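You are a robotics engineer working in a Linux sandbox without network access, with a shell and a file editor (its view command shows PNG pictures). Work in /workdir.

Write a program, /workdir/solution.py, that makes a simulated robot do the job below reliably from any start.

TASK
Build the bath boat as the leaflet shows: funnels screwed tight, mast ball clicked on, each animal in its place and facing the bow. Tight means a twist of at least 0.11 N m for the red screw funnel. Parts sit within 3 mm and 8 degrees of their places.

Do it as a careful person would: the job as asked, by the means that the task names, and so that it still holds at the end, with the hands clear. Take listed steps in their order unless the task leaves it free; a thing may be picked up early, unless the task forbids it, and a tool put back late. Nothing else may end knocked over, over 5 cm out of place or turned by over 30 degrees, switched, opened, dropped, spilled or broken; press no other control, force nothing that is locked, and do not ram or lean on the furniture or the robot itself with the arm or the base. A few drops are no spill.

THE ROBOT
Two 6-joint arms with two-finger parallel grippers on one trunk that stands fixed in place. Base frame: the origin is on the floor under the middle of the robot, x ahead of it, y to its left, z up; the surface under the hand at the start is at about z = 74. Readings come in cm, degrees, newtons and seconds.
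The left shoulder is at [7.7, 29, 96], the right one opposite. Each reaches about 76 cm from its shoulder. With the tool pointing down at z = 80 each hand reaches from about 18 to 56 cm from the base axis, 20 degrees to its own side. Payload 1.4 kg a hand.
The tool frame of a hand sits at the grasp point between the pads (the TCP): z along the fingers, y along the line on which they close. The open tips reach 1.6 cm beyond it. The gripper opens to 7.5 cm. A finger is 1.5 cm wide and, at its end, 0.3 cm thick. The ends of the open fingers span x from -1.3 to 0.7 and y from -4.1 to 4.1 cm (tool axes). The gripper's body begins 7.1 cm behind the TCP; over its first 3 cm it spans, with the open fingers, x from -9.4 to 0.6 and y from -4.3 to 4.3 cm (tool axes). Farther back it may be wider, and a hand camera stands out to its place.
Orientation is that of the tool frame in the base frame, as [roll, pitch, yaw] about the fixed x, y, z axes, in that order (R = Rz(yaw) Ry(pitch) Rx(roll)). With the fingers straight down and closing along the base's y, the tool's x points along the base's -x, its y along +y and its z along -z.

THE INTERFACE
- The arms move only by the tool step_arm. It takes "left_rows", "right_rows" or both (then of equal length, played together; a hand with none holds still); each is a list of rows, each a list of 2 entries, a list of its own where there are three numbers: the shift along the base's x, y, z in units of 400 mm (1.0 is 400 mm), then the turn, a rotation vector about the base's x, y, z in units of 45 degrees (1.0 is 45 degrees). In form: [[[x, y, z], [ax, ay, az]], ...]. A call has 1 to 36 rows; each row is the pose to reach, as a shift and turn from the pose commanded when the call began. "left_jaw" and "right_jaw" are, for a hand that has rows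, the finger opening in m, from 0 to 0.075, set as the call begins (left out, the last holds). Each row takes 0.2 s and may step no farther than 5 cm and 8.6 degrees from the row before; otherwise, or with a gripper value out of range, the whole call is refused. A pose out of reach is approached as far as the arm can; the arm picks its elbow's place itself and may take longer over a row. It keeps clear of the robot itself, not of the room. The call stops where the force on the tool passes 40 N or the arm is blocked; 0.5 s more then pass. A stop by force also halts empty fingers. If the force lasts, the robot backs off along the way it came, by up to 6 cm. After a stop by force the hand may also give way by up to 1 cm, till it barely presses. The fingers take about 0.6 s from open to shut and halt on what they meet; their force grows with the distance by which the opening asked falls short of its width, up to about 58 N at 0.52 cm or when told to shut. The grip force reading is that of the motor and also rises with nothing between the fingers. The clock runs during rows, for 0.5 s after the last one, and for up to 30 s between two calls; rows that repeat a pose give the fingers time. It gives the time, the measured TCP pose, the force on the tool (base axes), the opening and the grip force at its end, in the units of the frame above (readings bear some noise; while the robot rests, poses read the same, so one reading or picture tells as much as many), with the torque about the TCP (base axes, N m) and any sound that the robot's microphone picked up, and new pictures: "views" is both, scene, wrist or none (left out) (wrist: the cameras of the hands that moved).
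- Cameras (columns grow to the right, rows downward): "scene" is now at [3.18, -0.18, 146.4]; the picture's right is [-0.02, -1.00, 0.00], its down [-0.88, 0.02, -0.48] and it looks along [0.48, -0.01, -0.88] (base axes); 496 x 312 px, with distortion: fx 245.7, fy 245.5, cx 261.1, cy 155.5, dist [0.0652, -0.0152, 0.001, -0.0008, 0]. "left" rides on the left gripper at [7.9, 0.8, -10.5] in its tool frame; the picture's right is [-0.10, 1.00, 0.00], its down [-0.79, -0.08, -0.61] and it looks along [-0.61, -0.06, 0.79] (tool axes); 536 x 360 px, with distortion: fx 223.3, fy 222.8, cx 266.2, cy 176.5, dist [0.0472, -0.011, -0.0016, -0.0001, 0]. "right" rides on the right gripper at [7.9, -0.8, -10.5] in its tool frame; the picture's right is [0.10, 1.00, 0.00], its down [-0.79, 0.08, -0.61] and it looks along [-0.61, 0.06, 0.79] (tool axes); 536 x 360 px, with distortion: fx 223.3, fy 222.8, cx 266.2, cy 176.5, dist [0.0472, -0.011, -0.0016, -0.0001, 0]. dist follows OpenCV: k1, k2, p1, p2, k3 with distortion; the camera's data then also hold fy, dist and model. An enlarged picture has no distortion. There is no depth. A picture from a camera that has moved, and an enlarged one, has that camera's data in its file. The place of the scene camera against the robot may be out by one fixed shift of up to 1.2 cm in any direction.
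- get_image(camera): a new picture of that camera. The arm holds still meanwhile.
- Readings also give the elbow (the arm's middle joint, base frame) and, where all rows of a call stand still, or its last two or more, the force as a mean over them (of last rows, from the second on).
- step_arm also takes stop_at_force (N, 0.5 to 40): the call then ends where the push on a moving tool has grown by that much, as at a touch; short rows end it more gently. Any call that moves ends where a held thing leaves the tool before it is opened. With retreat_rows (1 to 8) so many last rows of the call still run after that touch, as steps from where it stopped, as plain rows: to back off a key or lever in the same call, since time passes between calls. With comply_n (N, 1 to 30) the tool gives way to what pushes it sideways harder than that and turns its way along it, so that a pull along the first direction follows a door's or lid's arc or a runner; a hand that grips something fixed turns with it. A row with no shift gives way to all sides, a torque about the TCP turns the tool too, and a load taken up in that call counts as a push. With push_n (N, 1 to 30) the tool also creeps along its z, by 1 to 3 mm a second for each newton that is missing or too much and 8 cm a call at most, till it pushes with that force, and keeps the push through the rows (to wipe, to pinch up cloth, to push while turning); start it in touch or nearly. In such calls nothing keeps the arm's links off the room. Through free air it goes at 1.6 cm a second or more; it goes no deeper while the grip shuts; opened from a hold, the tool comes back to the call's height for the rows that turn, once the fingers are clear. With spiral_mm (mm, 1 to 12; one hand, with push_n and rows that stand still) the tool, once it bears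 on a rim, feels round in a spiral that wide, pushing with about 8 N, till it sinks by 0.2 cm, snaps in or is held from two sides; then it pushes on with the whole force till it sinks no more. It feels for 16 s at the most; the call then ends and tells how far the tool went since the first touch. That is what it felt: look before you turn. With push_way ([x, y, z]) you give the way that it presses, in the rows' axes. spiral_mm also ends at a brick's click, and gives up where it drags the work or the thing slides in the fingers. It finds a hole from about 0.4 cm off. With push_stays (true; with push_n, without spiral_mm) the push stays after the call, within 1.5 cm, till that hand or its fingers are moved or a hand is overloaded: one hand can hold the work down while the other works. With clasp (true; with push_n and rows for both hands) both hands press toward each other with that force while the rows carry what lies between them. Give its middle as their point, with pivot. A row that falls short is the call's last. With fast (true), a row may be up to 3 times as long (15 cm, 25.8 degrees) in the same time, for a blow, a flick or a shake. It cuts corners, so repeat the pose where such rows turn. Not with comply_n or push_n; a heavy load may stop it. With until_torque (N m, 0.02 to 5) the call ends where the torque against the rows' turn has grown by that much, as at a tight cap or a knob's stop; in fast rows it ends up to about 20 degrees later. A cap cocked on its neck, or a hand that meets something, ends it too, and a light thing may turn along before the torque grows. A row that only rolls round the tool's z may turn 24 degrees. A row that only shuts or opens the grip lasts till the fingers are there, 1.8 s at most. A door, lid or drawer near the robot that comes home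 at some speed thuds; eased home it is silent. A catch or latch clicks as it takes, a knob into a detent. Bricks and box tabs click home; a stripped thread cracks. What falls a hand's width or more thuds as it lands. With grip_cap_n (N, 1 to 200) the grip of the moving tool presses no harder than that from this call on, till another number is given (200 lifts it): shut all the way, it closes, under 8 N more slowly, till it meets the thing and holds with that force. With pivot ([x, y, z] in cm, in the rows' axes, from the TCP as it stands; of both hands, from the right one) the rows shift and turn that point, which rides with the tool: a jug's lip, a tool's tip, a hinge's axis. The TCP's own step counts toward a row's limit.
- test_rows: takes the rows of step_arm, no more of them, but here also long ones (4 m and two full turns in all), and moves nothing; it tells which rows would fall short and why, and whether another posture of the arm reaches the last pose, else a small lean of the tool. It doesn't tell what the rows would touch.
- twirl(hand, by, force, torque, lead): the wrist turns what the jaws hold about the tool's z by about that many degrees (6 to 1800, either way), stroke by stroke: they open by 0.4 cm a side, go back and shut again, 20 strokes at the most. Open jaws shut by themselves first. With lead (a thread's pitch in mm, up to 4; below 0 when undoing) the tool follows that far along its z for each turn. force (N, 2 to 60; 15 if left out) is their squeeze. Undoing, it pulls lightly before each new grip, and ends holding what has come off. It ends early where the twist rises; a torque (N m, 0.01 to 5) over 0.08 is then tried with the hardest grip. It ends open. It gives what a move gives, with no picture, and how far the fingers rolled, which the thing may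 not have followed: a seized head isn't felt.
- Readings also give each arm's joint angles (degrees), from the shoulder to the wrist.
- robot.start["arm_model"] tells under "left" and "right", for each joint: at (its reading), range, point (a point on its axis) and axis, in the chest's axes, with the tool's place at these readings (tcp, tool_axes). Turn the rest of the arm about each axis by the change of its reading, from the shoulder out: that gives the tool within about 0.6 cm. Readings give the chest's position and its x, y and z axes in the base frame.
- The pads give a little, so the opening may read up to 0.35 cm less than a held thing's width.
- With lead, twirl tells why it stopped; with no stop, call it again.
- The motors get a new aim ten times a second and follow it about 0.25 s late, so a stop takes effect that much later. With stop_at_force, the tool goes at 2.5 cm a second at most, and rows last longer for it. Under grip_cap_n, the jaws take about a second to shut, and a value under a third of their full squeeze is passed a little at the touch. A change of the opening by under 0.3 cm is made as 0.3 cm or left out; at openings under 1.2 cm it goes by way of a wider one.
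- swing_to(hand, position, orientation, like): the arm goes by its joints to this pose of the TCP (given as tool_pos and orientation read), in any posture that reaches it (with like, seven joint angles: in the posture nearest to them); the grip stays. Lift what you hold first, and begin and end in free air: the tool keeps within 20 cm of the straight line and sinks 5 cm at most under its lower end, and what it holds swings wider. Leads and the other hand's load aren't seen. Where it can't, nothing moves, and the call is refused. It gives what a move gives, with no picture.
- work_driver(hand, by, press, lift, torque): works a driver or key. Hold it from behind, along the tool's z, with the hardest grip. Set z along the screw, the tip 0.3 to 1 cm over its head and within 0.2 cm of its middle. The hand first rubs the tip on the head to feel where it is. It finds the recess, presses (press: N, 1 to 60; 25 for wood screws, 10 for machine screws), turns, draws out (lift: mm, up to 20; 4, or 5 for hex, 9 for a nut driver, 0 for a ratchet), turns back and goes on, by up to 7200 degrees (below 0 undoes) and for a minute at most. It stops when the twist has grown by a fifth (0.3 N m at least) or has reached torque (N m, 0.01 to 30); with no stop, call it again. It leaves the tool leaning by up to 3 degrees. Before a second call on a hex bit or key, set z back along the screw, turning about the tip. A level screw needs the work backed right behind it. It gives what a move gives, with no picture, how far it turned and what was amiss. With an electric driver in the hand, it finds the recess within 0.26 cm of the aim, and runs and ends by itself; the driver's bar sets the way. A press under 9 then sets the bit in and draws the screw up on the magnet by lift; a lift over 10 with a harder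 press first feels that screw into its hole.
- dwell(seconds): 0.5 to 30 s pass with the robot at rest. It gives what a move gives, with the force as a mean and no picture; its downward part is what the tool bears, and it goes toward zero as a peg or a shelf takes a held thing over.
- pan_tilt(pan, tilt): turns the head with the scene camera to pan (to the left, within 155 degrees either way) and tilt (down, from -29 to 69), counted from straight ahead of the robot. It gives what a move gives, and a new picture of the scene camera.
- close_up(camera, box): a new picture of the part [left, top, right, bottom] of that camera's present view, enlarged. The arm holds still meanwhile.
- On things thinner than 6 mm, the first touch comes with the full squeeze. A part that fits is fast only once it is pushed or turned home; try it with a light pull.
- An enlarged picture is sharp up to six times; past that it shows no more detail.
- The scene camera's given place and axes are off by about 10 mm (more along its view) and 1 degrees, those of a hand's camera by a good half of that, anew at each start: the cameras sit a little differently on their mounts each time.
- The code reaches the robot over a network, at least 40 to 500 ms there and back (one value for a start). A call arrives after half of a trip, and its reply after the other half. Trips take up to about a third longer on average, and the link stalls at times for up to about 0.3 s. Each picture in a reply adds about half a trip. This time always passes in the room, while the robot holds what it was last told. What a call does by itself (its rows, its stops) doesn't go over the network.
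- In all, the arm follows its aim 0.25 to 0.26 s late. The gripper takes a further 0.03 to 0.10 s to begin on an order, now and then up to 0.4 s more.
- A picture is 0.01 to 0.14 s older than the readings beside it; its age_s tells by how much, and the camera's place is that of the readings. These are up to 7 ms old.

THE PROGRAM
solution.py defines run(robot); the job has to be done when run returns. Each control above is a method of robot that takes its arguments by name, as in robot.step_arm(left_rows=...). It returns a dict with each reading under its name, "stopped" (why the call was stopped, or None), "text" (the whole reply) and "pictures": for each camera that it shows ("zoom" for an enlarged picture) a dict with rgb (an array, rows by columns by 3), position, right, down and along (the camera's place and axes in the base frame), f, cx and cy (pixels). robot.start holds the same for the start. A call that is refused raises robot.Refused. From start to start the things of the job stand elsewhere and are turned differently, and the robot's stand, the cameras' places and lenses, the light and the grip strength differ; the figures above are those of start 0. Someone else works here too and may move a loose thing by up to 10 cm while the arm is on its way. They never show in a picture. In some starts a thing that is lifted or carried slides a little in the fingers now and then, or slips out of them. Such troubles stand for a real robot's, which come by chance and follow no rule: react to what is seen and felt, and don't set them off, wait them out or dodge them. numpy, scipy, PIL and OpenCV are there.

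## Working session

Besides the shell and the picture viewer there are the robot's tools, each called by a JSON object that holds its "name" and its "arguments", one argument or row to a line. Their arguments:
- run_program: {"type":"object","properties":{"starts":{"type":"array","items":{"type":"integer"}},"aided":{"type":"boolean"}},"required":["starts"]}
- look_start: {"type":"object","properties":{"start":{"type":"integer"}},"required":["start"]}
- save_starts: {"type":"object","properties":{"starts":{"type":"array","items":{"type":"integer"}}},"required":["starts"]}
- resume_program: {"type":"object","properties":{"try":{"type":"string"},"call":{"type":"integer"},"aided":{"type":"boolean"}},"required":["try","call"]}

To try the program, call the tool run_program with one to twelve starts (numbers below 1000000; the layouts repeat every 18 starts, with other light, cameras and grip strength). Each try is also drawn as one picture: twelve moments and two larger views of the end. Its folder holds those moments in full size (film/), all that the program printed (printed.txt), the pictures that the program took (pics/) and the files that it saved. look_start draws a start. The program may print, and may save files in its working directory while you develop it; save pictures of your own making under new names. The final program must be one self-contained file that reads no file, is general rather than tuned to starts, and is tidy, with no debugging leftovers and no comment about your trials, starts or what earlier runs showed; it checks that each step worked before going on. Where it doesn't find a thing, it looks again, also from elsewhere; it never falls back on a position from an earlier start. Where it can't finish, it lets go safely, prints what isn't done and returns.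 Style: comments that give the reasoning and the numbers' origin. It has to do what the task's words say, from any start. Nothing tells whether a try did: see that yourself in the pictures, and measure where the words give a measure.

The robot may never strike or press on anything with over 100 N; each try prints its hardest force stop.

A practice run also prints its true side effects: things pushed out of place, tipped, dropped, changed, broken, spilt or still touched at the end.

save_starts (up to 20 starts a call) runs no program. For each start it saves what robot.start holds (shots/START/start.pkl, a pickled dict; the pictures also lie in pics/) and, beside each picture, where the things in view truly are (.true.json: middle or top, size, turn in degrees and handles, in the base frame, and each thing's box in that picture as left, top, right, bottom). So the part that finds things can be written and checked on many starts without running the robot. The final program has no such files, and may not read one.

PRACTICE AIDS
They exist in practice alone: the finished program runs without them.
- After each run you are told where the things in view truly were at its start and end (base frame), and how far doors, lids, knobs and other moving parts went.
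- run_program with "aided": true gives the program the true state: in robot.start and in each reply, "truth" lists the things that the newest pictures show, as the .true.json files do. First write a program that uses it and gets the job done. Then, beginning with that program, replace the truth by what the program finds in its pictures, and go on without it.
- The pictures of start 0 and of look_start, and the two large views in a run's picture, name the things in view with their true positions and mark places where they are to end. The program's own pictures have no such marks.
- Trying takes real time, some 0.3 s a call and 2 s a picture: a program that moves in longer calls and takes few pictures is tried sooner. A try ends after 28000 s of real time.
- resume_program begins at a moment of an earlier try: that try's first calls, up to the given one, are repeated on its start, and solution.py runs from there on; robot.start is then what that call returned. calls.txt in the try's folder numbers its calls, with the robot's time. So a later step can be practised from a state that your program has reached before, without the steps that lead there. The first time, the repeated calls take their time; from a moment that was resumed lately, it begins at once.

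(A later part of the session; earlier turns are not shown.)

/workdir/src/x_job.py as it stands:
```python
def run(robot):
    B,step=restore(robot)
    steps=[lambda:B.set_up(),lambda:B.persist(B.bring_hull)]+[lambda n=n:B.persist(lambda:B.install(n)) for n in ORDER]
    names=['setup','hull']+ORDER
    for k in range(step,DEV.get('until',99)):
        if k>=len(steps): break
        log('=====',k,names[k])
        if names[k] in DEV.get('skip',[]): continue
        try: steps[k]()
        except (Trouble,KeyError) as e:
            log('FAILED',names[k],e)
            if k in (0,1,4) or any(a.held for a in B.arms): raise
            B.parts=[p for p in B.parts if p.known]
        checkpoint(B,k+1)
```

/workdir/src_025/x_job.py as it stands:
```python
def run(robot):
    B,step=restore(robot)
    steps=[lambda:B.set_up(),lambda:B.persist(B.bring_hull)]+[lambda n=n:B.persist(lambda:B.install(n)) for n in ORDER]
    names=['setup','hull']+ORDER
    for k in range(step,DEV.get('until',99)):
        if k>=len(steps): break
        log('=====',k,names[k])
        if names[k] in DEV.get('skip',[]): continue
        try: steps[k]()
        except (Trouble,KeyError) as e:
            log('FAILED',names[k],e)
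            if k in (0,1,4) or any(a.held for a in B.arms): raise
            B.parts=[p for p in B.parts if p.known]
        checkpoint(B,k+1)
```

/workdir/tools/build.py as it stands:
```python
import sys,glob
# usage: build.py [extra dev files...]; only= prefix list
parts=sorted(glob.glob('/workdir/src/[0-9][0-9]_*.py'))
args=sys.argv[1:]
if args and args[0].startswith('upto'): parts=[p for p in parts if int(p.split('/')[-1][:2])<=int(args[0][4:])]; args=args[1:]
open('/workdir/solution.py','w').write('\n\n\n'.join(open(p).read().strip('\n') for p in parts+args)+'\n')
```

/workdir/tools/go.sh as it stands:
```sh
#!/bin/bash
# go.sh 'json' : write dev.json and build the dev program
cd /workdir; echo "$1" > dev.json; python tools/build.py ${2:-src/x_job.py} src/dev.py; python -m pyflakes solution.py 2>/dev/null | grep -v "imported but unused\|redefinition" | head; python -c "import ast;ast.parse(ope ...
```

```bash
cd /workdir && cat src/45_arm.py src/dev.py; cat tools/t15.py
```

```text
# --------------------------------------------------------------------------
# One arm: where its hand truly is, and how to move it against its friction
# --------------------------------------------------------------------------

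class Trouble(Exception):
    """A move didn't go as planned; the step it belongs to looks again and starts over."""


class Stopped(Trouble):
    """The robot ended a call early."""


class Arm:
    # A sliding joint trails its command by this much (measured in slow back-and-forth moves).
    BAND = np.radians([0.3, 0.58, 0.4, 0.48, 0.53, 0.45])
    # Ways to back up with shoulder, elbow and wrist so that each turns far enough to slide.
    BACKINGS = np.radians(list(itertools.product(np.arange(-3, -0.9, 0.1), np.arange(-3, -0.5, 0.15),
                                                 np.arange(0.8, 5, 0.15))))
    # The joints' stiffness in N m per rad, from how far they give under a push.
    STIFFNESS = np.array([80.0, 80, 80, 10, 10, 10])
    USUAL_GRAVITY = np.array([0, 8, 5.5, 0.2, 0, 0])
    # What calibration finds: six joint offsets, the sag of shoulder and elbow per N m, and the
    # shift (cm) and tilt of the arm's foot. Their usual values, and how far they may be off.
    USUAL_ERRORS = np.radians([0] * 6 + [0.05, 0.05] + [0] * 5)
    ERROR_SPREAD = np.concatenate([np.radians([0.5, 0.5, 0.5, 3, 3, 3, 0.03, 0.04]), (1.2, 0.5, 0.4), (0.01, 0.01)])

    def __init__(self, robot, side):
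        start = robot.start
        self.robot, self.side, self.sign = robot, side, 1 if side == 'left' else -1
        self.linkage = Linkage(start['arm_model'][side], np.array(start['chest position']))
        self.errors = self.USUAL_ERRORS.copy()
        self.drift = np.zeros(6)      # what the last look added to the hand's pose, good nearby
        self.drift_at = np.zeros(3)
        self.bias = np.zeros(6)       # added to commands: shift in base axes, turn in tool axes
        self.free_bias = np.zeros(6)  # the same without a load
        self.hand = Frame(np.eye(4), shape=hand_shape())
        self.fingers = [Frame(np.eye(4), self.hand, shape=finger_shape(s)) for s in (1, -1)]
        self.forearm = Frame(np.eye(4), shape=Shape().prism(circle(4.5, n=8), -3, 28, 'any'))
        self.held = self.load_doubt = self.load_support = self.load_width = self.taken_at = None
        self.take_readings(start)
        self.aim, self.target = self.linkage.forward(self.q), self.q.copy()
        self.nominal_mount = inverse(self.aim) @ camera_pose(start['pictures'][side])
        self.camera = Frame(self.nominal_mount, self.hand)

    # ---- the hand's true pose ----

    def error_terms(self, q):
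        """How the offsets and the sag tell on the six joints."""
        load = self.linkage.gravity(q) - self.USUAL_GRAVITY
        return np.column_stack([np.eye(6), np.diag(load)[:, 1:3]])

    def footing(self):
        base = self.linkage.base
        return pose(base + self.errors[8:11], rotation((*self.errors[11:], 0))) @ pose(-base)

    def modelled(self, q):
        return self.footing() @ self.linkage.forward(q + self.error_terms(q) @ self.errors[:8])

    def jacobian(self, q, point=None):
        """The linkage's, for the true arm and a true point."""
        return self.linkage.jacobian(q + self.errors[:6], point if point is None else point - self.errors[8:11])

    def error_jacobian(self, q, point):
        """How each calibrated error moves a point that rides with the hand."""
        tilts = np.vstack([np.cross(np.eye(3)[:2], point - self.linkage.base).T, np.eye(3)[:, :2]])
        return np.column_stack([self.jacobian(q, point) @ self.error_terms(q), np.eye(6)[:, :3], tilts])

    def posture(self, T):
        """Joint readings at which the hand truly is at T."""
        near = length(T[:3, 3] - self.drift_at) < 14
        q = self.linkage.backward(inverse(self.footing()) @ (nudged(T, -self.drift) if near else T))
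        return q - self.error_terms(q) @ self.errors[:8]

    def postures(self, poses):
        """The same for many poses, without the small terms."""
        return self.linkage.backward(inverse(self.footing()) @ poses) - self.errors[:6]

    def take_readings(self, reply):
        roll, pitch, yaw = reply[self.side + '_orientation']
        self.q = self.linkage.backward(
            pose(reply[self.side + '_tool_pos'], about('z', yaw) @ about('y', pitch) @ about('x', roll)))
        self.opening = reply[self.side + '_grip_width']
        self.twist = reply[self.side + '_wrist_torque'][2]
        self.force = np.array(reply[self.side + '_force'])
        self.update_frames()

    def update_frames(self):
        T = self.modelled(self.q)
        if length(T[:3, 3] - self.drift_at) > 14:
            self.drift = np.zeros(6)
        self.hand.local = nudged(T, self.drift)
        for finger, side in zip(self.fingers, (1, -1)):
            finger.local = pose((0, side * self.opening / 2, 0))
        _, elbow, wrist, _ = self.linkage.joints(self.q)
        self.forearm.local = pose(elbow, turns(2, self.q[0]) @ turns(1, self.q[1] + self.q[2]))

    def keep_drift(self):
        """Remember where a fit has put the hand."""
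        drift = difference(self.hand.local, self.modelled(self.q))
        if length(drift - self.drift) > 1e-6:
            self.drift, self.drift_at = drift, self.hand.local[:3, 3].copy()

    # ---- motion ----

    def send(self, commands, **options):
        """Play joint commands, one a row."""
        poses = [self.aim]
        for T in self.linkage.forward(np.clip(commands, Linkage.LOW - 0.05, Linkage.HIGH + 0.05)):
            T = pose(T[:3, 3] + self.bias[:3], T[:3, :3] @ rotation(self.bias[3:]))
            last, d = poses[-1], difference(T, poses[-1])
            n = int(max(length(d[:3]) / 4.8, math.degrees(length(d[3:])) / 8.3)) + 1   # a row's limits
            poses += [between(last, T, (k + 1) / n) for k in range(n)]
        poses = poses[1:]
        while poses:
            moves = [difference(T, self.aim) for T in poses[:36]]
            moves = list(itertools.takewhile(lambda d: length(d[3:]) < 2.8, moves))
            rows = [[list(d[:3] / 40), list(np.degrees(d[3:]) / 45)] for d in moves]
            reply = self.robot.step_arm(**{self.side + '_rows': rows}, **options)
            self.aim, poses = poses[len(rows) - 1], poses[len(rows):]
            self.take_readings(reply)
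            if reply['stopped'] or any('out of reach' in key for key in reply):
                self.resume_from_readings()
                raise Stopped(f"the {self.side} arm stopped short ({reply['stopped'] or 'out of reach'})")
        return reply

    def resume_from_readings(self):
        """After a stop the robot's own aim is about where the arm stands."""
        self.aim = self.linkage.forward(self.q)
        self.settle()

    def bearing(self, force):
        """What the joints' commands need on top for the TCP to bear straight down with that
        force (N). Simply aiming below the work would also push it sideways."""
        return -force / 100 * self.jacobian(self.q)[2] / self.STIFFNESS

    def follow(self, postures, force=0.0, **options):
        """Go through postures, each joint led by its friction band while it has to move."""
        postures = np.array(postures)
        steps = np.diff(np.vstack([self.target, postures]), axis=0)
        moving = np.abs(steps).sum(0) > math.radians(0.2)
        reply = self.send(postures + np.sign(steps) * moving * self.BAND + self.bearing(force), **options)
        self.target = postures[-1]
        return reply

    def travel(self, corners, pace=3.0, **options):
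        """Go by the joints through these postures, easing in and out, at pace cm a row at most."""
        corners = np.array([self.target] + list(corners))
        places = self.linkage.forward(corners)[:, :3, 3]
        spans = np.maximum(np.linalg.norm(np.diff(places, axis=0), axis=1) / pace,
                           np.degrees(np.abs(np.diff(corners, axis=0))).max(1) / (2 * pace)) + 1e-6
        marks = np.concatenate([[0], np.cumsum(spans)])
        t = np.arange(1, int(marks[-1]) + 5)
        speed = np.minimum(1, np.minimum(t, t[::-1]) / 4)
        at = np.cumsum(speed) / speed.sum() * marks[-1]
        self.follow(np.column_stack([np.interp(at, marks, column) for column in corners.T]), **options)

    def slide(self, T, pace=0.6, **options):
        """A straight line to the true pose T, at pace cm a row."""
        A, B = self.linkage.forward(self.target), self.linkage.forward(self.posture(T))
        d = difference(B, A)
        n = int(max(length(d[:3]), math.degrees(length(d[3:])) / 4) / pace) + 2
        self.follow([self.linkage.backward(between(A, B, (k + 1) / n)) for k in range(n)], **options)

    def stroke(self, T, rise=1.2, free=True, tip=None):
        """Arrive exactly. From rest the joints break loose by half a degree at a time, but a
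        short brisk stroke in which every joint slides ends within about 0.4 mm each time. So
        the hand backs up by rise and comes down again, while azimuth and wrist move against
        each other so that the tip keeps to its line. In free air the miss is learnt."""
        q = self.posture(T)
        J = turns(2, -q[0]) @ self.jacobian(q, tip)[:3]   # outward, sideways and upward
        out, _, up = J[:, 1:4] @ self.BACKINGS.T
        back = np.radians([0.45, 0, 0, 0, 0, 1])
        back[1:4] = self.BACKINGS[np.argmin((out / 0.05) ** 2 + ((up - rise) / 0.15) ** 2
                                            + (self.BACKINGS.sum(1) / 0.03) ** 2)]
        back[4] = np.clip(-(J[1] @ back) / J[1, 4], -0.03, 0.03)
        lead = np.sign(back) * self.BAND
        top = q + back
        self.send([(self.target + top) / 2 + lead, top + lead, top + lead]
                  + [q + back * share - lead for share in (0.8, 0.6, 0.4, 0.2, 0)])
        self.target = q
        miss = difference(self.linkage.forward(q), self.linkage.forward(self.q))
        trace('stroke', self, miss, np.degrees(self.q - q).round(1), np.degrees(back).round(1))
        if free:
            gain = np.where(np.abs(miss) > [0.15] * 3 + [0.01] * 3, 0.9, 0.5)
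            miss = np.clip(miss * gain, -1.5, 1.5)
            self.bias += np.concatenate([miss[:3], miss[3:] @ self.hand.T[:3, :3]])
        return length(miss[:3])

    def bear(self, forces):
        """Bears down where the hand stands, with one force a row."""
        return self.send([self.target + self.bearing(force) for force in forces])

    def settle(self):
        """Take the place where the arm stands as its target, so that it no longer presses."""
        self.target = self.q.copy()

    def set_jaws(self, opening, rows=4, **options):
        """Open or shut (cm) without moving; the joints' commands go to the middle of their bands."""
        options[self.side + '_jaw'] = float(np.clip(opening, 0, 7.5)) / 100
        return self.send([self.target] * rows, **options)
# ---- development hooks (not part of the final program) ----
import sys, os, pickle, json, time
sys.path.insert(0,'/workdir/tools')
np.set_printoptions(precision=2,suppress=True,linewidth=200)
DEV=json.load(open('/workdir/dev.json')) if os.path.exists('/workdir/dev.json') else {}
class Counted:
    def __init__(s,robot): s.robot=robot; s.start=robot.start; s.n=0; s.last=robot.start; s.t=0
    def __getattr__(s,name):
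        if name.startswith('__'): raise AttributeError(name)
        f=getattr(s.robot,name)
        if not callable(f) or isinstance(f,type): return f
        def call(**k):
            r=f(**k); s.n+=1; s.t=r.get('t',s.t)
            if 'left_tool_pos' in r: s.last=r
            text=r.get('text','')
            for line in text.split('\n'):
                if any(w in line.lower() for w in('sound','heard','click','thud','crack','reach')): log('  REPLY',line[:200])
            if r.get('stopped'): log('  STOPPED',r['stopped'])
            return r
        return call
ROBOT=[None]; LOG=[None]
def log(*a): print('%4d %4.0f'%(ROBOT[0].n,ROBOT[0].t),*a,file=LOG[0],flush=True)
def overlay(fit,name):
    ims=[]
    for pic in dict.fromkeys(o.picture for o in fit.outlines):
        im=(255*(np.clip(pic.rgb,0,255)/255)**.7).astype(np.uint8)
        for o in fit.outlines:
            if o.picture is not pic: continue
            px=pic.project(apply(o.thing.T,o.points)); ok=(abs(o.residuals()[0])<2.5*o.tolerance())&(o.weight>.2)
            for (u,v),k in zip(px+.5,ok): u,v=int(u),int(v); im[max(v-1,0):max(v+1,0),max(u-1,0):max(u+1,0)]=(0,255,0) if k else (255,0,255)
        ims.append(np.pad(im,((0,max(0,360-im.shape[0])),(0,0),(0,0))))
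    os.makedirs('fits',exist_ok=True)
    if ims: cv2.imwrite('fits/%04d_%s.jpg'%(ROBOT[0].n,name.replace(' ','_')),np.hstack(ims)[...,::-1],[1,92])
def P(T): return '%s y%.1f l%.1f'%(T[:3,3],yaw_of(T),lean_of(T))
def D(d): return '%s %s'%(d[:3],np.degrees(d[3:]).round(1))
def trace(what,*a):
    if what=='survey':
        c,parts,plan=a; log('survey',[(n,T[:2,3].round(1)) for m,n,T,_ in c if len(c)<6 and m>.3],'; '.join('%s %.2f'%(p.name,m) for p in parts for m,n,T,_ in c if T is p.local and m<.7),'MISSING',[p.name for p in parts if not p.known])
    elif what=='mount': arm,fit,m,s=a; log('mount',arm.side,D(difference(m.local,arm.nominal_mount)),'%.2f'%s); overlay(fit,'mount%.2f'%s)
    elif what=='landmark': arm,fit,l,s,c=a; s<.6 and c>100 and (log('landmark',arm.side,l.name,'%.2f %d'%(s,c)),overlay(fit,l.name))
    elif what=='attempt': overlay(a[3],'attempt%.2f'%a[1]) if a[1]<.65 else 0; a[1]<.65 and log(what,a[0].name,'%.2f'%a[1],D(a[2]))
    elif what=='boat': a[0]<.65 and (log('boat %.2f %d'%a[:2]),overlay(a[2],'boat'))
    elif what=='stroke': pass
    elif what=='share': (a[1]<.6*a[2] or a[1]<.3) and log('share',a[0].name,'%.2f was %.2f'%a[1:])
    elif what=='adjust': a[0].misses=a[1]
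    elif what=='head': b,fit,T=a; log('adjust',np.array(b.misses).round(1),*[x.errors*([57.3]*8+[1]*3+[57.3]*2) for x in b.arms]); log('head',D(difference(b.head.frame.T,T)),'%.2f %.2f'%(fit.support(b.deck)[0],fit.support(b.hull)[0])); overlay(fit,'head'); check(b)
    else:
        out=[]
        for x in a:
            if isinstance(x,Fit): overlay(x,what)
            elif isinstance(x,Part): out.append(x.name)
            elif isinstance(x,Arm): out.append(x.side)
            elif isinstance(x,np.ndarray) and x.shape==(4,4): out.append(P(x))
            elif isinstance(x,np.ndarray) and x.shape==(6,) and abs(x[3:]).max()<.6 and not (x==x.round(1)).all(): out.append(D(x))
            elif isinstance(x,(float,np.floating)): out.append('%.2f'%x)
            else: out.append(str(x))
        log(what,*out)
def check(b):
    n=int(os.getcwd().split('start')[-1].split('_')[0])
    if n>17: return
    NAMES={'blue boat hull':'hull','steel ballast bar':'ballast','red paddle wheel':'wheel','cream boat deck':'deck','white boat cabin':'cabin','green cabin roof':'roof','brown boat mast':'mast','striped lifebuoy':'buoy','yellow pennant':'pennant','red screw funnel':'funnel','red mast ball':'ball'}
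    OFFS={'hull':-2.25,'pennant':-1.35,'fox head':.5,'giraffe head':.4,'lion head':.15}; out=[]
    for t in json.load(open(f'/workdir/shots/{n}/pics/000_scene.true.json'))['things']:
        k=NAMES.get(t['name'],t['name']); T=upright(*t['centre'][:2],74,t['yaw'])@pose((-OFFS.get(k,0),0,0))
        e=sorted([p.T[:2,3]-T[:2,3] for p in b.parts if p.name==k and p.known],key=length)
        if e: out.append('%s %s'%(k,(e[0]*10).round().astype(int)))
    log('check mm',' '.join(out))
def state(B,step=0):
    fr=lambda f:None if f is None else ('part',B.parts.index(f)) if f in B.parts else ('hand',[a.hand for a in B.arms].index(f))
    st=dict(step=step,n=ROBOT[0].n,start=B.start0,head=B.head_data,headT=B.head.frame.local,
      observer=B.observer and B.arms.index(B.observer),B={k:v for k,v in B.__dict__.items() if isinstance(v,(np.ndarray,float,int,np.floating)) or k=='first_seen'},
      arms=[{**{k:v for k,v in a.__dict__.items() if isinstance(v,(np.ndarray,float,np.floating,bool))},'camera':a.camera.local,'held':fr(a.held)} for a in B.arms],
      parts=[{**{k:v for k,v in p.__dict__.items() if k not in('kind','shape','parent')},'parent':fr(p.parent)} for p in B.parts])
    return st
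def checkpoint(B,step): pickle.dump(state(B,step),open('ck%02d.pkl'%step,'wb')); log('CHECKPOINT',step,'call',ROBOT[0].n)
SNAPS=[]
def snapped(name):
    f=getattr(Builder,name)
    def g(B,*a,**k):
        if SNAPS is not None and hasattr(B,'head_data'):
            st=state(B); st.pop('start'); st.pop('head'); st['what']=name; st['kw']=k
            st['args']=[('arm',B.arms.index(x)) if isinstance(x,Arm) else ('part',B.parts.index(x)) if isinstance(x,Part) else ('seat',None if x.support is None else B.parts.index(x.support),x.local,x.entry,x.point,x.fall) if isinstance(x,Seat) else ('val',x) for x in a]
            with open('snaps.pkl','ab') as out: pickle.dump(st,out)
        return f(B,*a,**k)
    setattr(Builder,name,g)
if 'OFFLINE' not in os.environ:
    for _n in('refind','measure','confirm','check_load','check_table','check_boat','locate'): snapped(_n)
def restore(robot):
    r=robot.robot
    if r.start['t']<0.5:
        B=Builder(robot); B.start0=dict(r.start); orig=robot.robot.pan_tilt
        class Tap:
            def __getattr__(s,n):
                if n!='pan_tilt': return getattr(r,n)
                def f(**k): x=orig(**k); B.head_data=x['pictures']['scene']; return x
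                return f
        robot.robot=Tap(); return B,0
    st=pickle.load(open('/workdir/'+DEV['resume'],'rb')); robot.start=st['start']; robot.n=st['n']; B=Builder(robot); B.start0=st['start']; B.head_data=st['head']
    fr=lambda f:None if f is None else B.parts[f[1]] if f[0]=='part' else B.arms[f[1]].hand
    B.__dict__.update(st['B']); B.head=Eye(robot,'scene',Frame(st['headT']),st['head'])
    for a,s in zip(B.arms,st['arms']): a.camera.local=s.pop('camera'); a.held=fr(s.pop('held')); a.__dict__.update(s); a.update_frames()
    for p,s in zip(B.parts,st['parts']): p.parent=fr(s.pop('parent')); p.__dict__.update(s)
    return B,st['step']
_run=run
def run(robot):
    ROBOT[0]=Counted(robot); LOG[0]=open('log.txt','w'); t=time.time()
    try: _run(ROBOT[0])
    except Exception:
        import traceback; log(traceback.format_exc()); print(traceback.format_exc().strip().split("\n")[-1][:150])
    log('end, real %.0f s'%(time.time()-t))
from lib import *
import lib
lib.trace=lambda *a:0
class R: pass
ORDER=['wheel','ballast','deck','cabin','roof','funnel','funnel','mast','buoy','buoy','pennant','ball']+[a+' body' for a in('giraffe','fox','lion')]+[a+' head' for a in('giraffe','fox','lion')]
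for n in map(int,sys.argv[1:] or range(18)):
    R.start=pickle.load(open(f'shots/{n}/start.pkl','rb')); B=Planner(R); t0=time.time()
    if n==0: print({k:len(v.grips) for k,v in B.kinds.items()})
    for k,T in map(true_pose,truth(n)):
        p=next((p for p in B.parts if p.name==k and not p.known),None)
        if p: p.local=T; p.known=True
    for a in B.arms: a.q=a.target=a.linkage.backward(hand_pose((22,46*a.sign,98),45*a.sign,15)); a.update_frames()
    B.first_seen=[B.deck.T]; B.front=min(p.points()[:,0].min() for p in B.parts if p.known); site=B.building_site(); out=['site %s %.0f'%(site.T[:2,3].round(),yaw_of(site.T))]
    def tr(p,seat,arms):
        c,arm,*_=B.best_grip(p,seat,arms)
        if c>8:
            c2,stop=B.stopover(p,seat); out.append('%s %.0f stop %.0f'%(p.name,c,c2))
    c,arm,t,k=B.best_grip(B.deck,None,B.arms[1:]); arm.held=B.deck; B.deck.parent=arm.hand; B.deck.local=inverse(B.deck.kind.grips[k]); arm.opening=.4
    B.deck.known=False; tr(B.hull,site,B.arms[:1]); B.hull.local=site.T; B.hull.done=True; B.deck.known=True
    c,stop=B.stopover(B.deck,B.seat(B.deck)); out.append('deck aside %.1f %s %.0f'%(c,stop.T[:2,3].round(),yaw_of(stop.T)) if stop else 'NO DECK PLACE'); arm.held=None; B.deck.parent=None; B.deck.local=stop.T
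    for k in ORDER:
        p=next(p for p in B.parts if p.name==k and not p.done); seat=B.seat(p)
        if p.known: tr(p,seat,B.arms)
        p.local=seat.local; p.parent=seat.support; p.known=p.done=True
    print(n,'; '.join(out),'%.0fs'%(time.time()-t0))
```

```bash
cd /workdir && cat src/35_parts.py src/42_eyes.py; cat tools/sum.sh tools/show.sh
```

```text
# --------------------------------------------------------------------------
# What the planner knows of each kind of part
# --------------------------------------------------------------------------

# The hand's tilts against a part's own axis; the outermost are for parts that have fallen over.
TILTS = (-120, -90, -60, -30, -22, -12, 0, 10, 20, 30, 38, 45, 50, 54, 58, 62, 90, 120)
ROUND = 15   # a round part is tried in steps of this many degrees


def grips(at, width, yaws, depths, cost=0.0, leans=(0,), askew=0):
    """Rows of (the hand's pose in the part's axes before it shuts, and after, width, cost). The
    point at lies between the pads, depth (cm) from the fingertips; deeper grips
    hold better. At yaw 0 the fingers close along the part's y; a lean turns the hand about the
    part's x. A part with flat sides may be taken askew by some degrees: it squares up."""
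    rows = []
    for yaw, tilt, depth, lean, skew in itertools.product(yaws, TILTS, depths, leans, {0, askew, -askew}):
        hand = pose(R=about('x', lean)) @ hand_pose((0, 0, 0), yaw, tilt) @ pose((0.1, 0, depth - 1.6))
        slant = math.radians(abs(skew))
        rows.append((upright(*at, skew) @ hand, pose(at) @ hand, width / math.cos(slant) + 1.5 * math.tan(slant),
                     cost + (lean / 35) ** 2 + 0.6 * (max(depths) - depth) + 8 * slant))
    return rows


def cylinder(radius, bottom, top, x=0.0, y=0.0):
    return x, y, bottom, top, radius, radius, radius


def fallen_poses(shape, symmetry):
    """The ways in which a part may lie: its centre of gravity is lower there than in all poses
    nearby. That centre is only guessed, so two heights are tried."""
    points = np.unique(shape.vertices.round(2), axis=0)
    corners = shape.vertices[shape.triangles]
    volumes = np.linalg.det(corners)
    centre = volumes @ corners.sum(1) / (4 * volumes.sum())
    rolls = [0] if symmetry == ROUND else range(0, symmetry, 5)
    options = np.array([about('y', tip) @ about('z', roll) for tip in range(0, 181, 3) for roll in rolls])
    ups, found = options[:, 2], []
    bottoms = (ups @ points.T).min(1)
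    for shift in (-0.2, 0.2):
        heights = ups @ (centre + (0, 0, shift)) - bottoms
        for k in np.argsort(heights):
            if (ups[k, 2] < 0.8 and all(ups[k] @ T[2, :3] < 0.9 for T in found)
                    and heights[k] <= heights[ups @ ups[k] > 0.985].min() + 1e-3):
                found.append(pose((*-(options[k] @ centre)[:2], -bottoms[k]), options[k]))
    return found


class Kind:
    """blocks: upright boxes (x, y, bottom, top, half length, half width, corner radius) that
    enclose the part. symmetry: the smallest turn about z that leaves it as it is."""

    def __init__(self, shape, blocks, symmetry, holds, squeeze=25, topples=False):
        self.squeeze, self.rests = squeeze, fallen_poses(shape, symmetry) if topples else []
        self.shape, self.blocks, self.symmetry = shape, np.array(blocks, np.float32), symmetry
        self.approaches, self.grips, self.widths, self.costs = [np.array(column) for column in zip(*holds)]
        self.turns = np.array([upright(0, 0, 0, yaw) for yaw in range(0, 360, symmetry)])
        low, high = shape.vertices.min(0), shape.vertices.max(0)
        self.middle, self.height = (low + high) / 2, high[2]
        self.radius = np.linalg.norm(shape.vertices - self.middle, axis=1).max()
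        # What a first search goes by: its colours, the height of its bulk and its half width.
        self.paints = [paint for paint in np.unique(shape.face_paint) if paint != PAINT['black']
                       and (paint != PAINT['white'] or np.all(shape.face_paint == paint))]
        self.grey = all(length(PAINT_FEATURES[paint, 1:]) < 0.1 for paint in self.paints)
        self.bulk = 0.7 if self.height > 4 * (high - low)[1] else min(self.height / 2, 2.5)
        self.girth = (high - low)[:2].min() / 2
        # Points along its edges stand for it where distances are checked.
        points = np.linspace(*shape.vertices[shape.edges.T], 13).reshape(-1, 3)
        cells = np.round(points / (0.7 + self.radius / 12)).astype(int)
        self.points = points[np.unique(cells, axis=0, return_index=True)[1]]


def all_kinds():
    around = range(0, 360, 15)
    kinds = {
        'hull': Kind(hull_shape(),
                     [(-3, 0, 0, 0.4, 11, 5, 0), (-13.8, 0, 0, 4.5, 0.25, 6, 0), (10.3, 0, 0, 4.5, 3.5, 3.9, 3.2)]
                     + [cylinder(0.5, 0, 12.3, x) for x in POSTS]
                     + [block for y in (1, -1) for block in
                        [(-5.5, 5.5 * y, 0, 4.5, 8.5, 0.55, 0), (5.2, 5 * y, 0, 4.5, 2.4, 0.8, 0),
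                         (-16.25, 3.3 * y, 1.6, 4.5, 2.25, 0.6, 0)]], 360,
                     grips((POSTS[1], 0, 9), 1.0, around, (1.8,))
                     + grips((POSTS[0], 0, 9), 1.0, (75, 90, 105, 255, 270, 285), (1.8,), 3)
                     + grips((12.3, 0, 3.9), 3.2, (0, 180), (0.6,), 8), 200),
        'deck': Kind(deck_shape(),
                     [(-5.5, 0, 0, 1.46, 8.5, 6, 0), (4, 0, 0, 1.46, 8, 5.7, 4.5), (11, 0, 0, 1.46, 3, 2.6, 2.4)]
                     + [(-5.5, 5.6 * y, 1.46, 2.8, 8, 0.23, 0) for y in (1, -1)], 360,
                     # By either rail, abreast of its centre of gravity.
                     [row for y in (5.6, -5.6) for row in grips((-1.8, y, 2.25), 0.45, (0, 180), (0.6,))], 200),
        'wheel': Kind(wheel_shape(),
                      [(0, 0, 0, 4.2, 1.3, 2.5, 0), (0, 0, 1.9, 2.3, 2.4, 2.5, 0), (0, 0, 1.7, 2.5, 0.4, 4.3, 0)], 180,
                      grips((0, 0, 3.7), 5, (0,), (0.7,), askew=20) + grips((0, 0, 2.1), 4.8, (90,), (0.6,), 3)),
        'ballast': Kind(ballast_shape(), [(0, 0, 0, 1.6, 2.5, 1.1, 0)], 180,
                        grips((0, 0, 1.1), 2.2, (0,), (0.6,), askew=25) + grips((0, 0, 1.1), 5, (90,), (0.6,), 5), topples=True),
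        'cabin': Kind(cabin_shape(), [(0, 0, 0, 4, 4.4, 2.6, 0.5)], 180,
                      grips((0, 0, 2.6), 5.2, (0,), (0.8, 1.4), askew=22)),
        'roof': Kind(roof_shape(), [(0, 0, 0, 1, 4.8, 2.9, 0.8)], 180,
                     grips((0, 0, 0.6), 5.8, (0,), (0.3, 0.45), askew=16)),
        'funnel': Kind(funnel_shape(), [cylinder(1.2, 0, 3.6)], ROUND,
                       grips((0, 0, 2.2), 2.4, (0,), (0.8, 1.4)), topples=True),
        'mast': Kind(mast_shape(), [cylinder(1.4, 0, 1.5), cylinder(0.5, 0, 8.4), cylinder(0.33, 0, 12.7)], ROUND,
                     grips((0, 0, 7.4), 1.0, (0,), (1.2,)) + grips((0, 0, 4), 1.0, (0,), (0.6,), 2), topples=True),
        'buoy': Kind(buoy_shape(), [cylinder(1.88, 0, 1.2)], ROUND, grips((0, 0, 0.6), 3.75, (0,), (0.3, 0.45))),
        'pennant': Kind(pennant_shape(), [cylinder(1.1, 0, 0.5), cylinder(0.75, 0, 3), (-2.2, 0, 1.2, 3, 1.6, 0.1, 0)],
                        360, grips((0, 0, 2.1), 1.5, [y for y in around if abs(wrapped(y, 180)) <= 30], (0.7, 1.3))
                        + grips((0, 0, 2.1), 1.5, [y for y in around if abs(wrapped(y, 180)) <= 30], (0.4,), 2), topples=True),
        'ball': Kind(ball_shape(), [cylinder(1.07, 0, 1.95)], ROUND, grips((0, 0, 0.9), 2.15, (0,), (0.45, 0.65)))}
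    for animal in SOCKETS:
        neck = 6.0 if animal == 'giraffe' else 3.8
        kinds[animal + ' body'] = Kind(
            body_shape(animal), [cylinder(1.4, 0, 3.2), cylinder(0.9, 0, neck), cylinder(0.5, 0, neck + 1)], 90,
            grips((0, 0, 2.3), 2.8, range(0, 90, 15), (0.5, 0.8))
            + grips((0, 0, neck + 0.55), 0.85, (0,), (0.3,), 4, askew=30), topples=True)
        # The fingers keep off the muzzle; the lion is held by the rim of its mane.
        if animal == 'lion':
            holds = grips((-0.3, 0, 1.7), 3.45, (-15, 0, 15, 165, 180, 195), (0.9, 1.3), 0, (-24, -12, 0, 12, 24))
        else:
            holds = grips((0, 0, 1.3), 2.8, [y for y in around if abs(wrapped(y, 180)) <= 45], (0.6, 0.9))
        kinds[animal + ' head'] = Kind(
            head_shape(animal), [cylinder(1.4, 0, 2.6), (1.6, 0, 0.3, 1.7, 0.8, 0.55, 0), (-0.2, 0, 2, 3.5, 0.5, 1.1, 0)],
            360, holds + grips((0.3, 0, 1.3), 3.7, around, (0.6,), 6), topples=True)
    return kinds
class Eye:
    """One of the three cameras; frame is where it truly is."""

    def __init__(self, robot, name, frame, data):
        self.robot, self.name, self.frame = robot, name, frame
        self.balance = colour_balance(data['rgb'])
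        self.lens = Picture(data, frame, self.balance)
        self.k1, self.k2 = data['dist'][:2] if data.get('dist') is not None else (0, 0)

    def whole(self):
        return Picture(self.robot.get_image(camera=self.name)['pictures'][self.name], self.frame, self.balance)

    def zoom(self, points, margin=0.5):
        """An enlarged picture of the points and of margin (cm) around them."""
        lens = self.lens
        X = apply(inverse(self.frame.T), points)
        ideal = np.clip(lens.pixels(X) - lens.centre, -1.5 * lens.f, 1.5 * lens.f)
        r2 = np.sum(ideal ** 2, 1, keepdims=True) / lens.f ** 2
        pixels = np.clip(lens.centre + ideal * (1 + self.k1 * r2 + self.k2 * r2 ** 2), 0, lens.size)
        pad = margin * lens.f / max(np.median(X[:, 2]), 5)
        low, high = pixels.min(0) - pad, pixels.max(0) + pad
        size = lens.size * np.clip(((high - low) / lens.size).max(), 1 / 6, 1)   # sharp up to six times
        corner = np.clip((low + high - size) / 2, 0, lens.size - size)
        box = [round(float(v), 1) for v in (*corner, *(corner + size))]
        return Picture(self.robot.close_up(camera=self.name, box=box)['pictures']['zoom'], self.frame, self.balance)


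class Part(Frame):
    """A part of the boat. known: its place has been seen. done: it sits on the boat."""

    def __init__(self, name, kind):
        super().__init__(np.eye(4), shape=kind.shape)
        self.name, self.kind, self.known, self.done = name, kind, False, False
        self.home = None   # its seat on its support
        self.share = 0.0   # how well the head last saw its colours where it stands

    def attach(self, parent):
        self.local, self.parent = self.T if parent is None else inverse(parent.T) @ self.T, parent

    def points(self):
        return apply(self.T, self.kind.points)


def on_table(shift, turn):
    """The doubt of something that stands flat on the table."""
    return spread((shift, shift, 0.01), (0.05, 0.05, turn))


def colour_share(picture, thing, others):
    """How much of what should be seen of the thing has its colours and stands out from the ground."""
    outline = picture.project(apply(thing.T, thing.shape.vertices))
    axes = np.linspace(np.maximum(outline.min(0) - 4, 0), np.minimum(outline.max(0) + 4, picture.size - 1), 28).T
    grid = np.stack(np.meshgrid(*axes), -1).reshape(-1, 2)
    index, depth, paint, owner = cast(picture, [thing] + [other for other in others if other is not thing], grid)
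    paints = nearest_paint(len(grid), index, depth, np.where(owner == 0, paint, PAINT['any']))
    ground = paints == PAINT['table']
    seen = ~ground & (paints != PAINT['any'])
    if seen.sum() < 8:
        return 0.0
    features = colour_features(picture.colours(grid[None])[0])
    match = paint_match(features[seen], paints[seen])
    if ground.sum() > 8:
        match *= np.clip(np.linalg.norm(features[seen] - np.median(features[ground], 0), axis=1) / 0.15, 0, 1)
    return float(match.mean())


def standing(T):
    return lean_of(T) < 20


def recognise(picture, part, others, radius, turn=180, camera_doubts=None, starts=None):
    """Seeks a loose part within radius (cm) and turn (degrees) of where it is thought to be, or
    of each of the starts. Leaves it at the best place and gives that place's merit, 0 to 1."""
    kind = part.kind
    step = 5 if kind.radius > 10 else 10 if kind.radius > 2.7 else 20
    best, results, tried = (0.0, {part: part.local}), [], []
    for part.local in starts or [part.local]:
        half = min(turn, kind.symmetry / 2 if standing(part.T) else 180)
        yaws = np.arange(-half, half + 1, step) if half > ROUND / 2 else [0]
        results += seek(picture, part, others, radius, yaws, max(0.12, kind.radius / 35))
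    for score, T in sorted(results, key=lambda result: -result[0]):
        if len(tried) == (8 if starts else 3) or tried and score < 0.75 * tried[0][0]:
            break
        if all(length(difference(T @ same, other)[3:]) > math.radians(2 * step) for _, other in tried for same in kind.turns):
            tried.append((score, T))
            part.local, reach = T, max(0.25, kind.radius / 18)
            doubt = on_table(1, 0.01 if kind.symmetry == ROUND else 10)
            if not standing(T):
                doubt = about_point(spread((1, 1, 0.1), (6, 6, 10)), -T[:3, :3] @ kind.middle)
            doubts = {part: doubt, **(camera_doubts or {})}
            fit = Fit(doubts, [([picture], [part], others)], (reach, reach / 2.5), 90)
            support, count = fit.support(part)
            merit = support * min(1, count / 30) * math.sqrt(colour_share(picture, part, others))
            merit *= 1 if standing(T) else 0.9   # some look the same either way up
            best = max(best, (merit, {frame: frame.local for frame in doubts}), key=lambda entry: entry[0])
            fit.undo()
    for frame, local in best[1].items():
        frame.local = local
    return best[0]


def visible(lens, camera, points, things):
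    """Which of the points a camera would see from that pose."""
    picture, X = copy.copy(lens), apply(inverse(camera), points)
    picture.frame = Frame(camera)
    index, depth, _, _ = cast(picture, things, picture.pixels(X))
    return ~np.isin(np.arange(len(X)), index[depth < X[index, 2] - 0.3])


class Plan:
    """The table from straight above, put together from pictures; rows run along x."""

    CELL, NEAR, FAR, SIDE = 0.25, 16, 88, 64

    def __init__(self, pictures):
        self.picture = pictures[0]
        x, y = np.meshgrid(np.arange(self.NEAR, self.FAR, self.CELL), np.arange(-self.SIDE, self.SIDE, self.CELL),
                           indexing='ij')
        self.points = np.stack([x, y, np.full(x.shape, TABLE + 1)], -1)
        self.rgb, self.seen = np.zeros(x.shape + (3,), np.float32), np.zeros(x.shape, bool)
        for picture in pictures:
            pixels = picture.project(self.points)
            inside = ((pixels > 1) & (pixels < picture.size - 2)).all(-1)
            self.rgb[inside] = picture.colours(pixels)[inside]
            self.seen |= inside
        self.table = np.median(self.rgb[self.seen], 0)
        self.features = colour_features(self.rgb)
        change = self.features - colour_features(self.table)
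        self.lightness, self.chroma = change[..., 0], np.hypot(change[..., 1], change[..., 2])

    def disc(self, radius):
        return cv2.getStructuringElement(cv2.MORPH_ELLIPSE, (2 * int(radius / self.CELL) + 1,) * 2)

    def cover(self, things):
        """The cells that these things hide, or that no picture shows."""
        mask = np.zeros(self.seen.shape, np.uint8)
        for thing in things:
            pixels = self.picture.project(apply(thing.T, thing.shape.vertices))
            cells = (self.picture.on_plane(pixels, TABLE + 1)[:, 1::-1] - (-self.SIDE, self.NEAR)) / self.CELL
            cv2.fillConvexPoly(mask, cv2.convexHull(np.clip(cells, -5000, 5000).astype(np.int32)), 1)
        return (cv2.dilate(mask, self.disc(0.5)) > 0) | ~self.seen

    def closed(self, mask, radius):
        return cv2.morphologyEx(mask.astype(np.uint8), cv2.MORPH_CLOSE, self.disc(radius))

    def foreign(self, things):
        """Cells that are plainly not table; darker ones may be shadows."""
        return self.closed(((self.lightness > 0.13) | (self.chroma > 0.08)) & ~self.cover(things), 1)

    def beyond(self, things):
        """The leaflet and the floor: foreign patches far wider than any loose part."""
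        return cv2.morphologyEx(self.foreign(things), cv2.MORPH_OPEN, self.disc(7))

    def patches(self, mask, least):
        """Middles and inner radii of the patches whose inner radius is at least that (cm)."""
        depth = cv2.GaussianBlur(cv2.distanceTransform(mask, cv2.DIST_L2, 5) * self.CELL, (0, 0), 4 * least)
        peaks = np.argwhere((depth > least) & (depth == cv2.dilate(depth, self.disc(1))))
        found = []
        for cell in sorted(map(tuple, peaks), key=lambda cell: -depth[cell]):
            if all(length(self.points[cell] - point) > 1.3 * size + 1 for point, size in found):
                found.append((self.points[cell], depth[cell]))
        return found

    def spots(self, things, kinds):
        """For each patch that none of the things explains, the kinds whose size and colours it has."""
        free = ~self.cover(things)
        coloured = (self.chroma > 0.11) & free
        if min(kind.radius for kind in kinds) > 10:
            searches = [(self.closed(coloured, 1.3), 2.5, kinds)]
        else:
            free &= self.beyond(things) == 0
            plain = np.where(free & ~coloured, self.lightness, 0)
            ground = cv2.medianBlur((plain * 200 + 128).clip(0, 255).astype(np.uint8), 55) / 200 - 0.64
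            pale = free & ~coloured & (plain > ground + 0.075) & (ground < 0.08)
            searches = [(self.closed(coloured & free, 0.8), 0.33, [kind for kind in kinds if not kind.grey]),
                        (self.closed(pale, 0.8), 0.5, [kind for kind in kinds if kind.grey])]
        for mask, least, sought in searches:
            for spot, size in self.patches(mask, least):
                near = self.features[np.linalg.norm(self.points - spot, axis=-1) < max(size, 0.8)]
                yield spot, [kind for kind in sought if 0.3 * kind.girth < size < 1.6 * kind.girth + 0.4 and np.mean(
                    np.max([paint_match(near, paint) for paint in kind.paints], 0) > 0.4) > 0.3]

    def walls(self, things):
        """The leaflet as a row of upright blocks, 30 cm high; floor beside the table is none."""
        mask = self.foreign(things) & cv2.dilate(self.beyond(things), self.disc(5))
        blocks = []
        for first in range(0, mask.shape[1], 12):
            rows = np.flatnonzero(mask[:, first:first + 12].sum(1) > 3)
            if len(rows) and self.points[rows[0], first, 0] > 45:
                x, y = self.points[rows[0], first, :2]
                blocks.append((x + 10, y + 1.5, 1, 0, TABLE + 30, 10.5, 1.5, 0))
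        return np.array(blocks, np.float32).reshape(-1, 8)


def survey(eye, parts, scenery):
    """Finds the parts whose places aren't known, the two large ones first. Gives the plan."""
    plan = Plan([eye.zoom([(x, y, TABLE) for x in (Plan.NEAR, Plan.FAR) for y in (-2 * side, side * Plan.SIDE)])
                 for side in (1, -1)])
    for large in (True, False):
        wanted = [part for part in parts if not part.known and (part.kind.radius > 10) == large]
        others = scenery + [part for part in parts if part.known]
        candidates = []
        sample = {part.kind: part for part in wanted}
        for spot, kinds in plan.spots(others, list(sample)) if wanted else []:
            picture = eye.zoom([spot], 22 if large else 11) if kinds else None
            for kind in kinds:
                part = sample[kind]
                at = picture.on_plane(picture.project(spot), TABLE + kind.bulk)
                part.parent, part.local = None, upright(at[0], at[1], TABLE)
                merit = recognise(picture, part, others, 1.5 + kind.radius / 3)
                candidates.append((merit, part.name, part.local, colour_share(picture, part, others)))
        taken = []
        for merit, name, T, share in sorted(candidates, key=lambda candidate: -candidate[0]):
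            part = next((part for part in wanted if part.name == name and not part.known), None)
            if part and merit > 0.4 and all(length(T[:3, 3] - other.T[:3, 3]) > other.kind.girth + 1 for other in taken):
                part.local, part.known, part.share = T, True, share
                taken.append(part)
        trace('survey', candidates, parts, plan)
    return plan
#!/bin/bash
# sum.sh RUN : one-line-per-step summary of all starts of a run
for d in /workdir/runs/$1_*; do echo "## $d"; python - $d <<'P'
import sys,re
L=open(sys.argv[1]+'/log.txt').read().split('\n'); out=[]; cur=None
for l in L:
    w=l.split()
    if '=====' in l: cur=[' '.join(w[4:]),0,0,[]]; out.append(cur)
    elif cur is None: continue
    elif len(w)>2 and w[2]=='try': cur[1]+=1
    elif len(w)>2 and w[2]=='stopover': cur[2]+=1
    elif 'TROUBLE' in l or 'FAILED' in l and 0 or 'Error' in l or 'REPLY' in l: cur[3].append('@'+w[0]+' '+' '.join(w[3:] if 'Error' not in l else w)[:90])
print('; '.join('%s%s%s%s'%(n,' t%d'%t if t>1 else '',' s%d'%s if s else '',' '+str(e) if e else '') for n,t,s,e in out if t>1 or s or e), '| last:',out[-1][0] if out else '',L[-2] if len(L)>1 else '')
P
done
#!/bin/bash
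# show.sh RUNDIR [grep -v pattern] [tail]
grep -v "^ \+File\|^    \|^$\|Traceback" /workdir/runs/$1*/log.txt | grep -v "${2:-zzzz}" | cut -c1-190 | tail -${3:-60}
```

```bash
cd /workdir/tools && timeout 550 python t15.py 2>&1 | tail -30
```

```text
Traceback (most recent call last):
  File "/workdir/tools/t15.py", line 7, in <module>
    R.start=pickle.load(open(f'shots/{n}/start.pkl','rb')); B=Planner(R); t0=time.time()
                        ~~~~^^^^^^^^^^^^^^^^^^^^^^^^^^^^^
FileNotFoundError: [Errno 2] No such file or directory: 'shots/0/start.pkl'
```

```bash
cd /workdir && timeout 550 python tools/t15.py 2>&1 | tail -30
```

```text
{'hull': 385, 'deck': 32, 'wheel': 51, 'ballast': 72, 'cabin': 50, 'roof': 61, 'funnel': 36, 'mast': 32, 'buoy': 21, 'pennant': 473, 'ball': 22, 'fox body': 265, 'fox head': 881, 'lion body': 265, 'lion head': 1458, 'giraffe body': 268, 'giraffe head': 881}
0 site [34. -2.] -90; deck aside 0.7 [53. -6.] 120; lion body 9 stop 3; fox head inf stop 5; lion head 9 stop 3 8s
1 site [34. -7.] -90; deck aside 0.4 [57. -9.] -75; ballast 10 stop 6; buoy 21 stop 6; lion body 19 stop 6; lion head 10 stop 3 7s
2 site [34. -4.] -90; deck aside 1.4 [54. -6.] -90; lion body 9 stop 4; lion head inf stop 5 6s
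3 site [39. -3.] -90; deck aside 0.7 [ 56. -12.] -90; wheel 10 stop 8; ballast inf stop 6; buoy 16 stop 5; lion body 8 stop 5; giraffe head inf stop 4; lion head 10 stop 3 9s
4 site [35. -2.] -90; deck aside 2.2 [ 39. -42.] -90; ballast 16 stop 12; pennant inf stop 2; fox body inf stop 4; lion body 9 stop 4; fox head inf stop 4 11s
5 site [35.  2.] -96; deck aside 0.8 [49. -6.] -105; cabin 11 stop 6; giraffe body 18 stop 5; lion head inf stop 8 7s
6 site [35. -4.] -90; deck aside 0.3 [51. -6.] -90; buoy 14 stop 4; fox body inf stop 7; lion body 8 stop 5; fox head inf stop 5; lion head 10 stop 4 13s
7 site [34. -2.] -90; deck aside 0.1 [ 40. -42.] 135; buoy 25 stop 7; pennant inf stop 9; lion body 9 stop 5; giraffe head inf stop 4 10s
8 site [34. -0.] -90; deck aside 4.5 [ 29. -42.] 90; lion body 9 stop 4; lion head 10 stop 3 7s
9 site [ 34. -16.] -90; deck aside 0.2 [ 53. -15.] -105; buoy 17 stop 6; lion body 8 stop 5; giraffe head inf stop 3; fox head 8 stop 3; lion head inf stop 6 10s
10 site [34. -4.] -90; deck aside 0.4 [ 57. -15.] -75; ballast 10 stop 4 3s
11 site [35. -3.] -90; deck aside 0.4 [ 50. -12.] -105; ballast 8 stop 7; lion body 9 stop 4; fox head inf stop 4; lion head inf stop 11 11s
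12 site [36. -3.] -90; deck aside 1.2 [52. -6.] -90; lion body 9 stop 5; giraffe head 17 stop 2; fox head 10 stop 4; lion head 10 stop 4 9s
13 site [34. -3.] -90; deck aside 2.0 [56. -3.] -60; lion body 27 stop 7; lion head 13 stop 4 6s
14 site [37.  5.] -90; deck aside 3.8 [55.  0.] -75; cabin 11 stop 3; lion body 9 stop 6; lion head 8 stop 5 7s
15 site [36.  2.] -90; deck aside 0.4 [54. -9.] -90; buoy 21 stop 6; fox body inf stop 6; lion body 9 stop 5; fox head 9 stop 5; lion head inf stop 8 12s
16 site [35. -4.] -90; deck aside 0.7 [55. -3.] 120; lion body 11 stop 5; lion head inf stop 5 6s
17 site [34. -3.] -90; deck aside 0.2 [ 54. -12.] -105; fox body inf stop 5; lion body 9 stop 5; fox head inf stop 14 10s
```

```bash
cd /workdir && tools/go.sh '{"skip":["funnel"]}'
```

```text
(no output)
```

{"name": "run_program", "arguments": {
  "starts": [24,23]
}}

```text
start 24: the program ran to its end; ended at 2058 s after 1365 calls; force stops 0; side effects: none; picture: runs/026_start24/film.png
truly, at the start (base frame, cm): blue boat hull middle [68.9, -3.7, 80.1], turned 5.0 degrees; steel ballast bar middle [45.8, 17.7, 74.8], turned 117.0 degrees; red paddle wheel middle [34.8, 21.2, 76.1], turned -168.0 degrees; cream boat deck middle [37.6, -1.2, 75.4], turned -87.0 degrees; white boat cabin middle [49.4, 32.9, 76.0], turned 6.0 degrees; green cabin roof middle [61.6, 25.9, 74.5], turned 60.0 degrees; brown boat mast middle [54.8, -41.4, 80.3], turned -116.0 degrees; striped lifebuoy middle [68.4, -39.7, 74.6], turned 166.0 degrees; striped lifebuoy middle [43.0, -26.0, 74.6], turned 90.0 degrees; yellow pennant middle [43.8, -33.3, 75.5], turned 24.0 degrees; giraffe body middle [50.0, -52.6, 77.4], turned -162.0 degrees; giraffe head middle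 [36.3, -28.2, 75.8], turned 119.0 degrees; lion body middle [56.4, -27.6, 76.3], turned 6.0 degrees; lion head middle [56.9, -48.6, 75.8], turned -34.0 degrees; fox body middle [76.3, -27.2, 76.3], turned -169.0 degrees; fox head middle [67.7, -23.6, 75.7], turned -79.0 degrees
truly, at the end (base frame, cm): blue boat hull middle [34.1, -2.2, 80.1], turned -90.0 degrees; red paddle wheel middle [34.1, 12.4, 77.3], turned 90.0 degrees; cream boat deck middle [34.0, -4.4, 79.9], turned -91.0 degrees; white boat cabin middle [34.0, 3.1, 81.9], turned -90.0 degrees; green cabin roof middle [34.1, 3.1, 84.4], turned 89.0 degrees; brown boat mast middle [33.9, -9.2, 85.2], turned -73.0 degrees; striped lifebuoy middle [34.1, -9.2, 82.3], turned -137.0 degrees; striped lifebuoy middle [33.9, -9.0, 81.1], turned 42.0 degrees; yellow pennant middle [33.9, -7.8, 88.9], turned -88.0 degrees; giraffe body middle [33.9, -14.2, 82.3], turned -90.0 degrees; giraffe head middle [33.9, -14.6, 86.7], turned -90.0 degrees; lion body middle [31.2, -4.5, 81.2], turned 178.0 degrees; lion head middle [31.2, -4.6, 84.5], turned -91.0 degrees; fox body middle [36.8, -4.6, 81.2], turned 179.0 degrees; fox head middle [36.7, -5.1, 84.4], turned -91.0 degrees; red screw funnel middle [46.8, 45.2, 75.8], turned 135.0 degrees

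start 23: the program ran to its end; ended at 1879 s after 1111 calls; force stops 0; side effects: boat lion is still touched; picture: runs/026_start23/film.png
truly, at the start (base frame, cm): blue boat hull middle [52.9, 5.1, 80.1], turned -91.0 degrees; steel ballast bar middle [35.3, 24.9, 74.8], turned 69.0 degrees; red paddle wheel middle [36.4, 34.7, 76.1], turned -117.0 degrees; cream boat deck middle [38.0, 5.0, 75.4], turned -87.0 degrees; white boat cabin middle [64.3, 19.5, 76.0], turned 102.0 degrees; green cabin roof middle [57.2, 32.1, 74.5], turned 80.0 degrees; brown boat mast middle [32.5, -23.5, 80.3], turned -77.0 degrees; striped lifebuoy middle [59.0, -29.3, 74.6], turned -159.0 degrees; striped lifebuoy middle [56.8, -18.2, 74.6], turned 106.0 degrees; yellow pennant middle [39.6, -36.6, 75.5], turned 158.0 degrees; giraffe body middle [66.6, 2.9, 77.4], turned 78.0 degrees; giraffe head middle [63.8, -19.8, 75.8], turned -74.0 degrees; lion body middle [48.5, -31.5, 76.3], turned -162.0 degrees; lion head middle [70.1, -3.8, 75.8], turned 159.0 degrees; fox body middle [37.5, -12.9, 76.3], turned -115.0 degrees; fox head middle [39.2, -18.8, 75.7], turned 162.0 degrees
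truly, at the end (base frame, cm): blue boat hull middle [34.2, 5.2, 80.1], turned -91.0 degrees; red paddle wheel middle [34.6, 19.7, 77.3], turned 88.0 degrees; cream boat deck middle [34.1, 2.9, 79.9], turned -92.0 degrees; white boat cabin middle [34.3, 10.4, 81.9], turned 89.0 degrees; green cabin roof middle [34.3, 10.4, 84.4], turned 88.0 degrees; brown boat mast middle [33.9, -1.8, 85.2], turned -50.0 degrees; striped lifebuoy middle [33.9, -1.8, 82.3], turned 21.0 degrees; striped lifebuoy middle [33.9, -1.9, 81.1], turned 132.0 degrees; giraffe body middle [33.8, -6.7, 82.3], turned -2.0 degrees; giraffe head middle [63.8, -19.8, 75.8], turned -74.0 degrees; lion body middle [31.0, 3.5, 82.3], turned 177.0 degrees; lion head middle [70.1, -3.8, 75.8], turned 159.0 degrees; fox body middle [37.5, -12.9, 76.3], turned -115.0 degrees; fox head middle [39.2, -18.8, 75.7], turned 162.0 degrees; red screw funnel middle [66.4, 37.7, 75.8], turned -113.0 degrees
<run_path>.Trouble: the lion body doesn't go down
```

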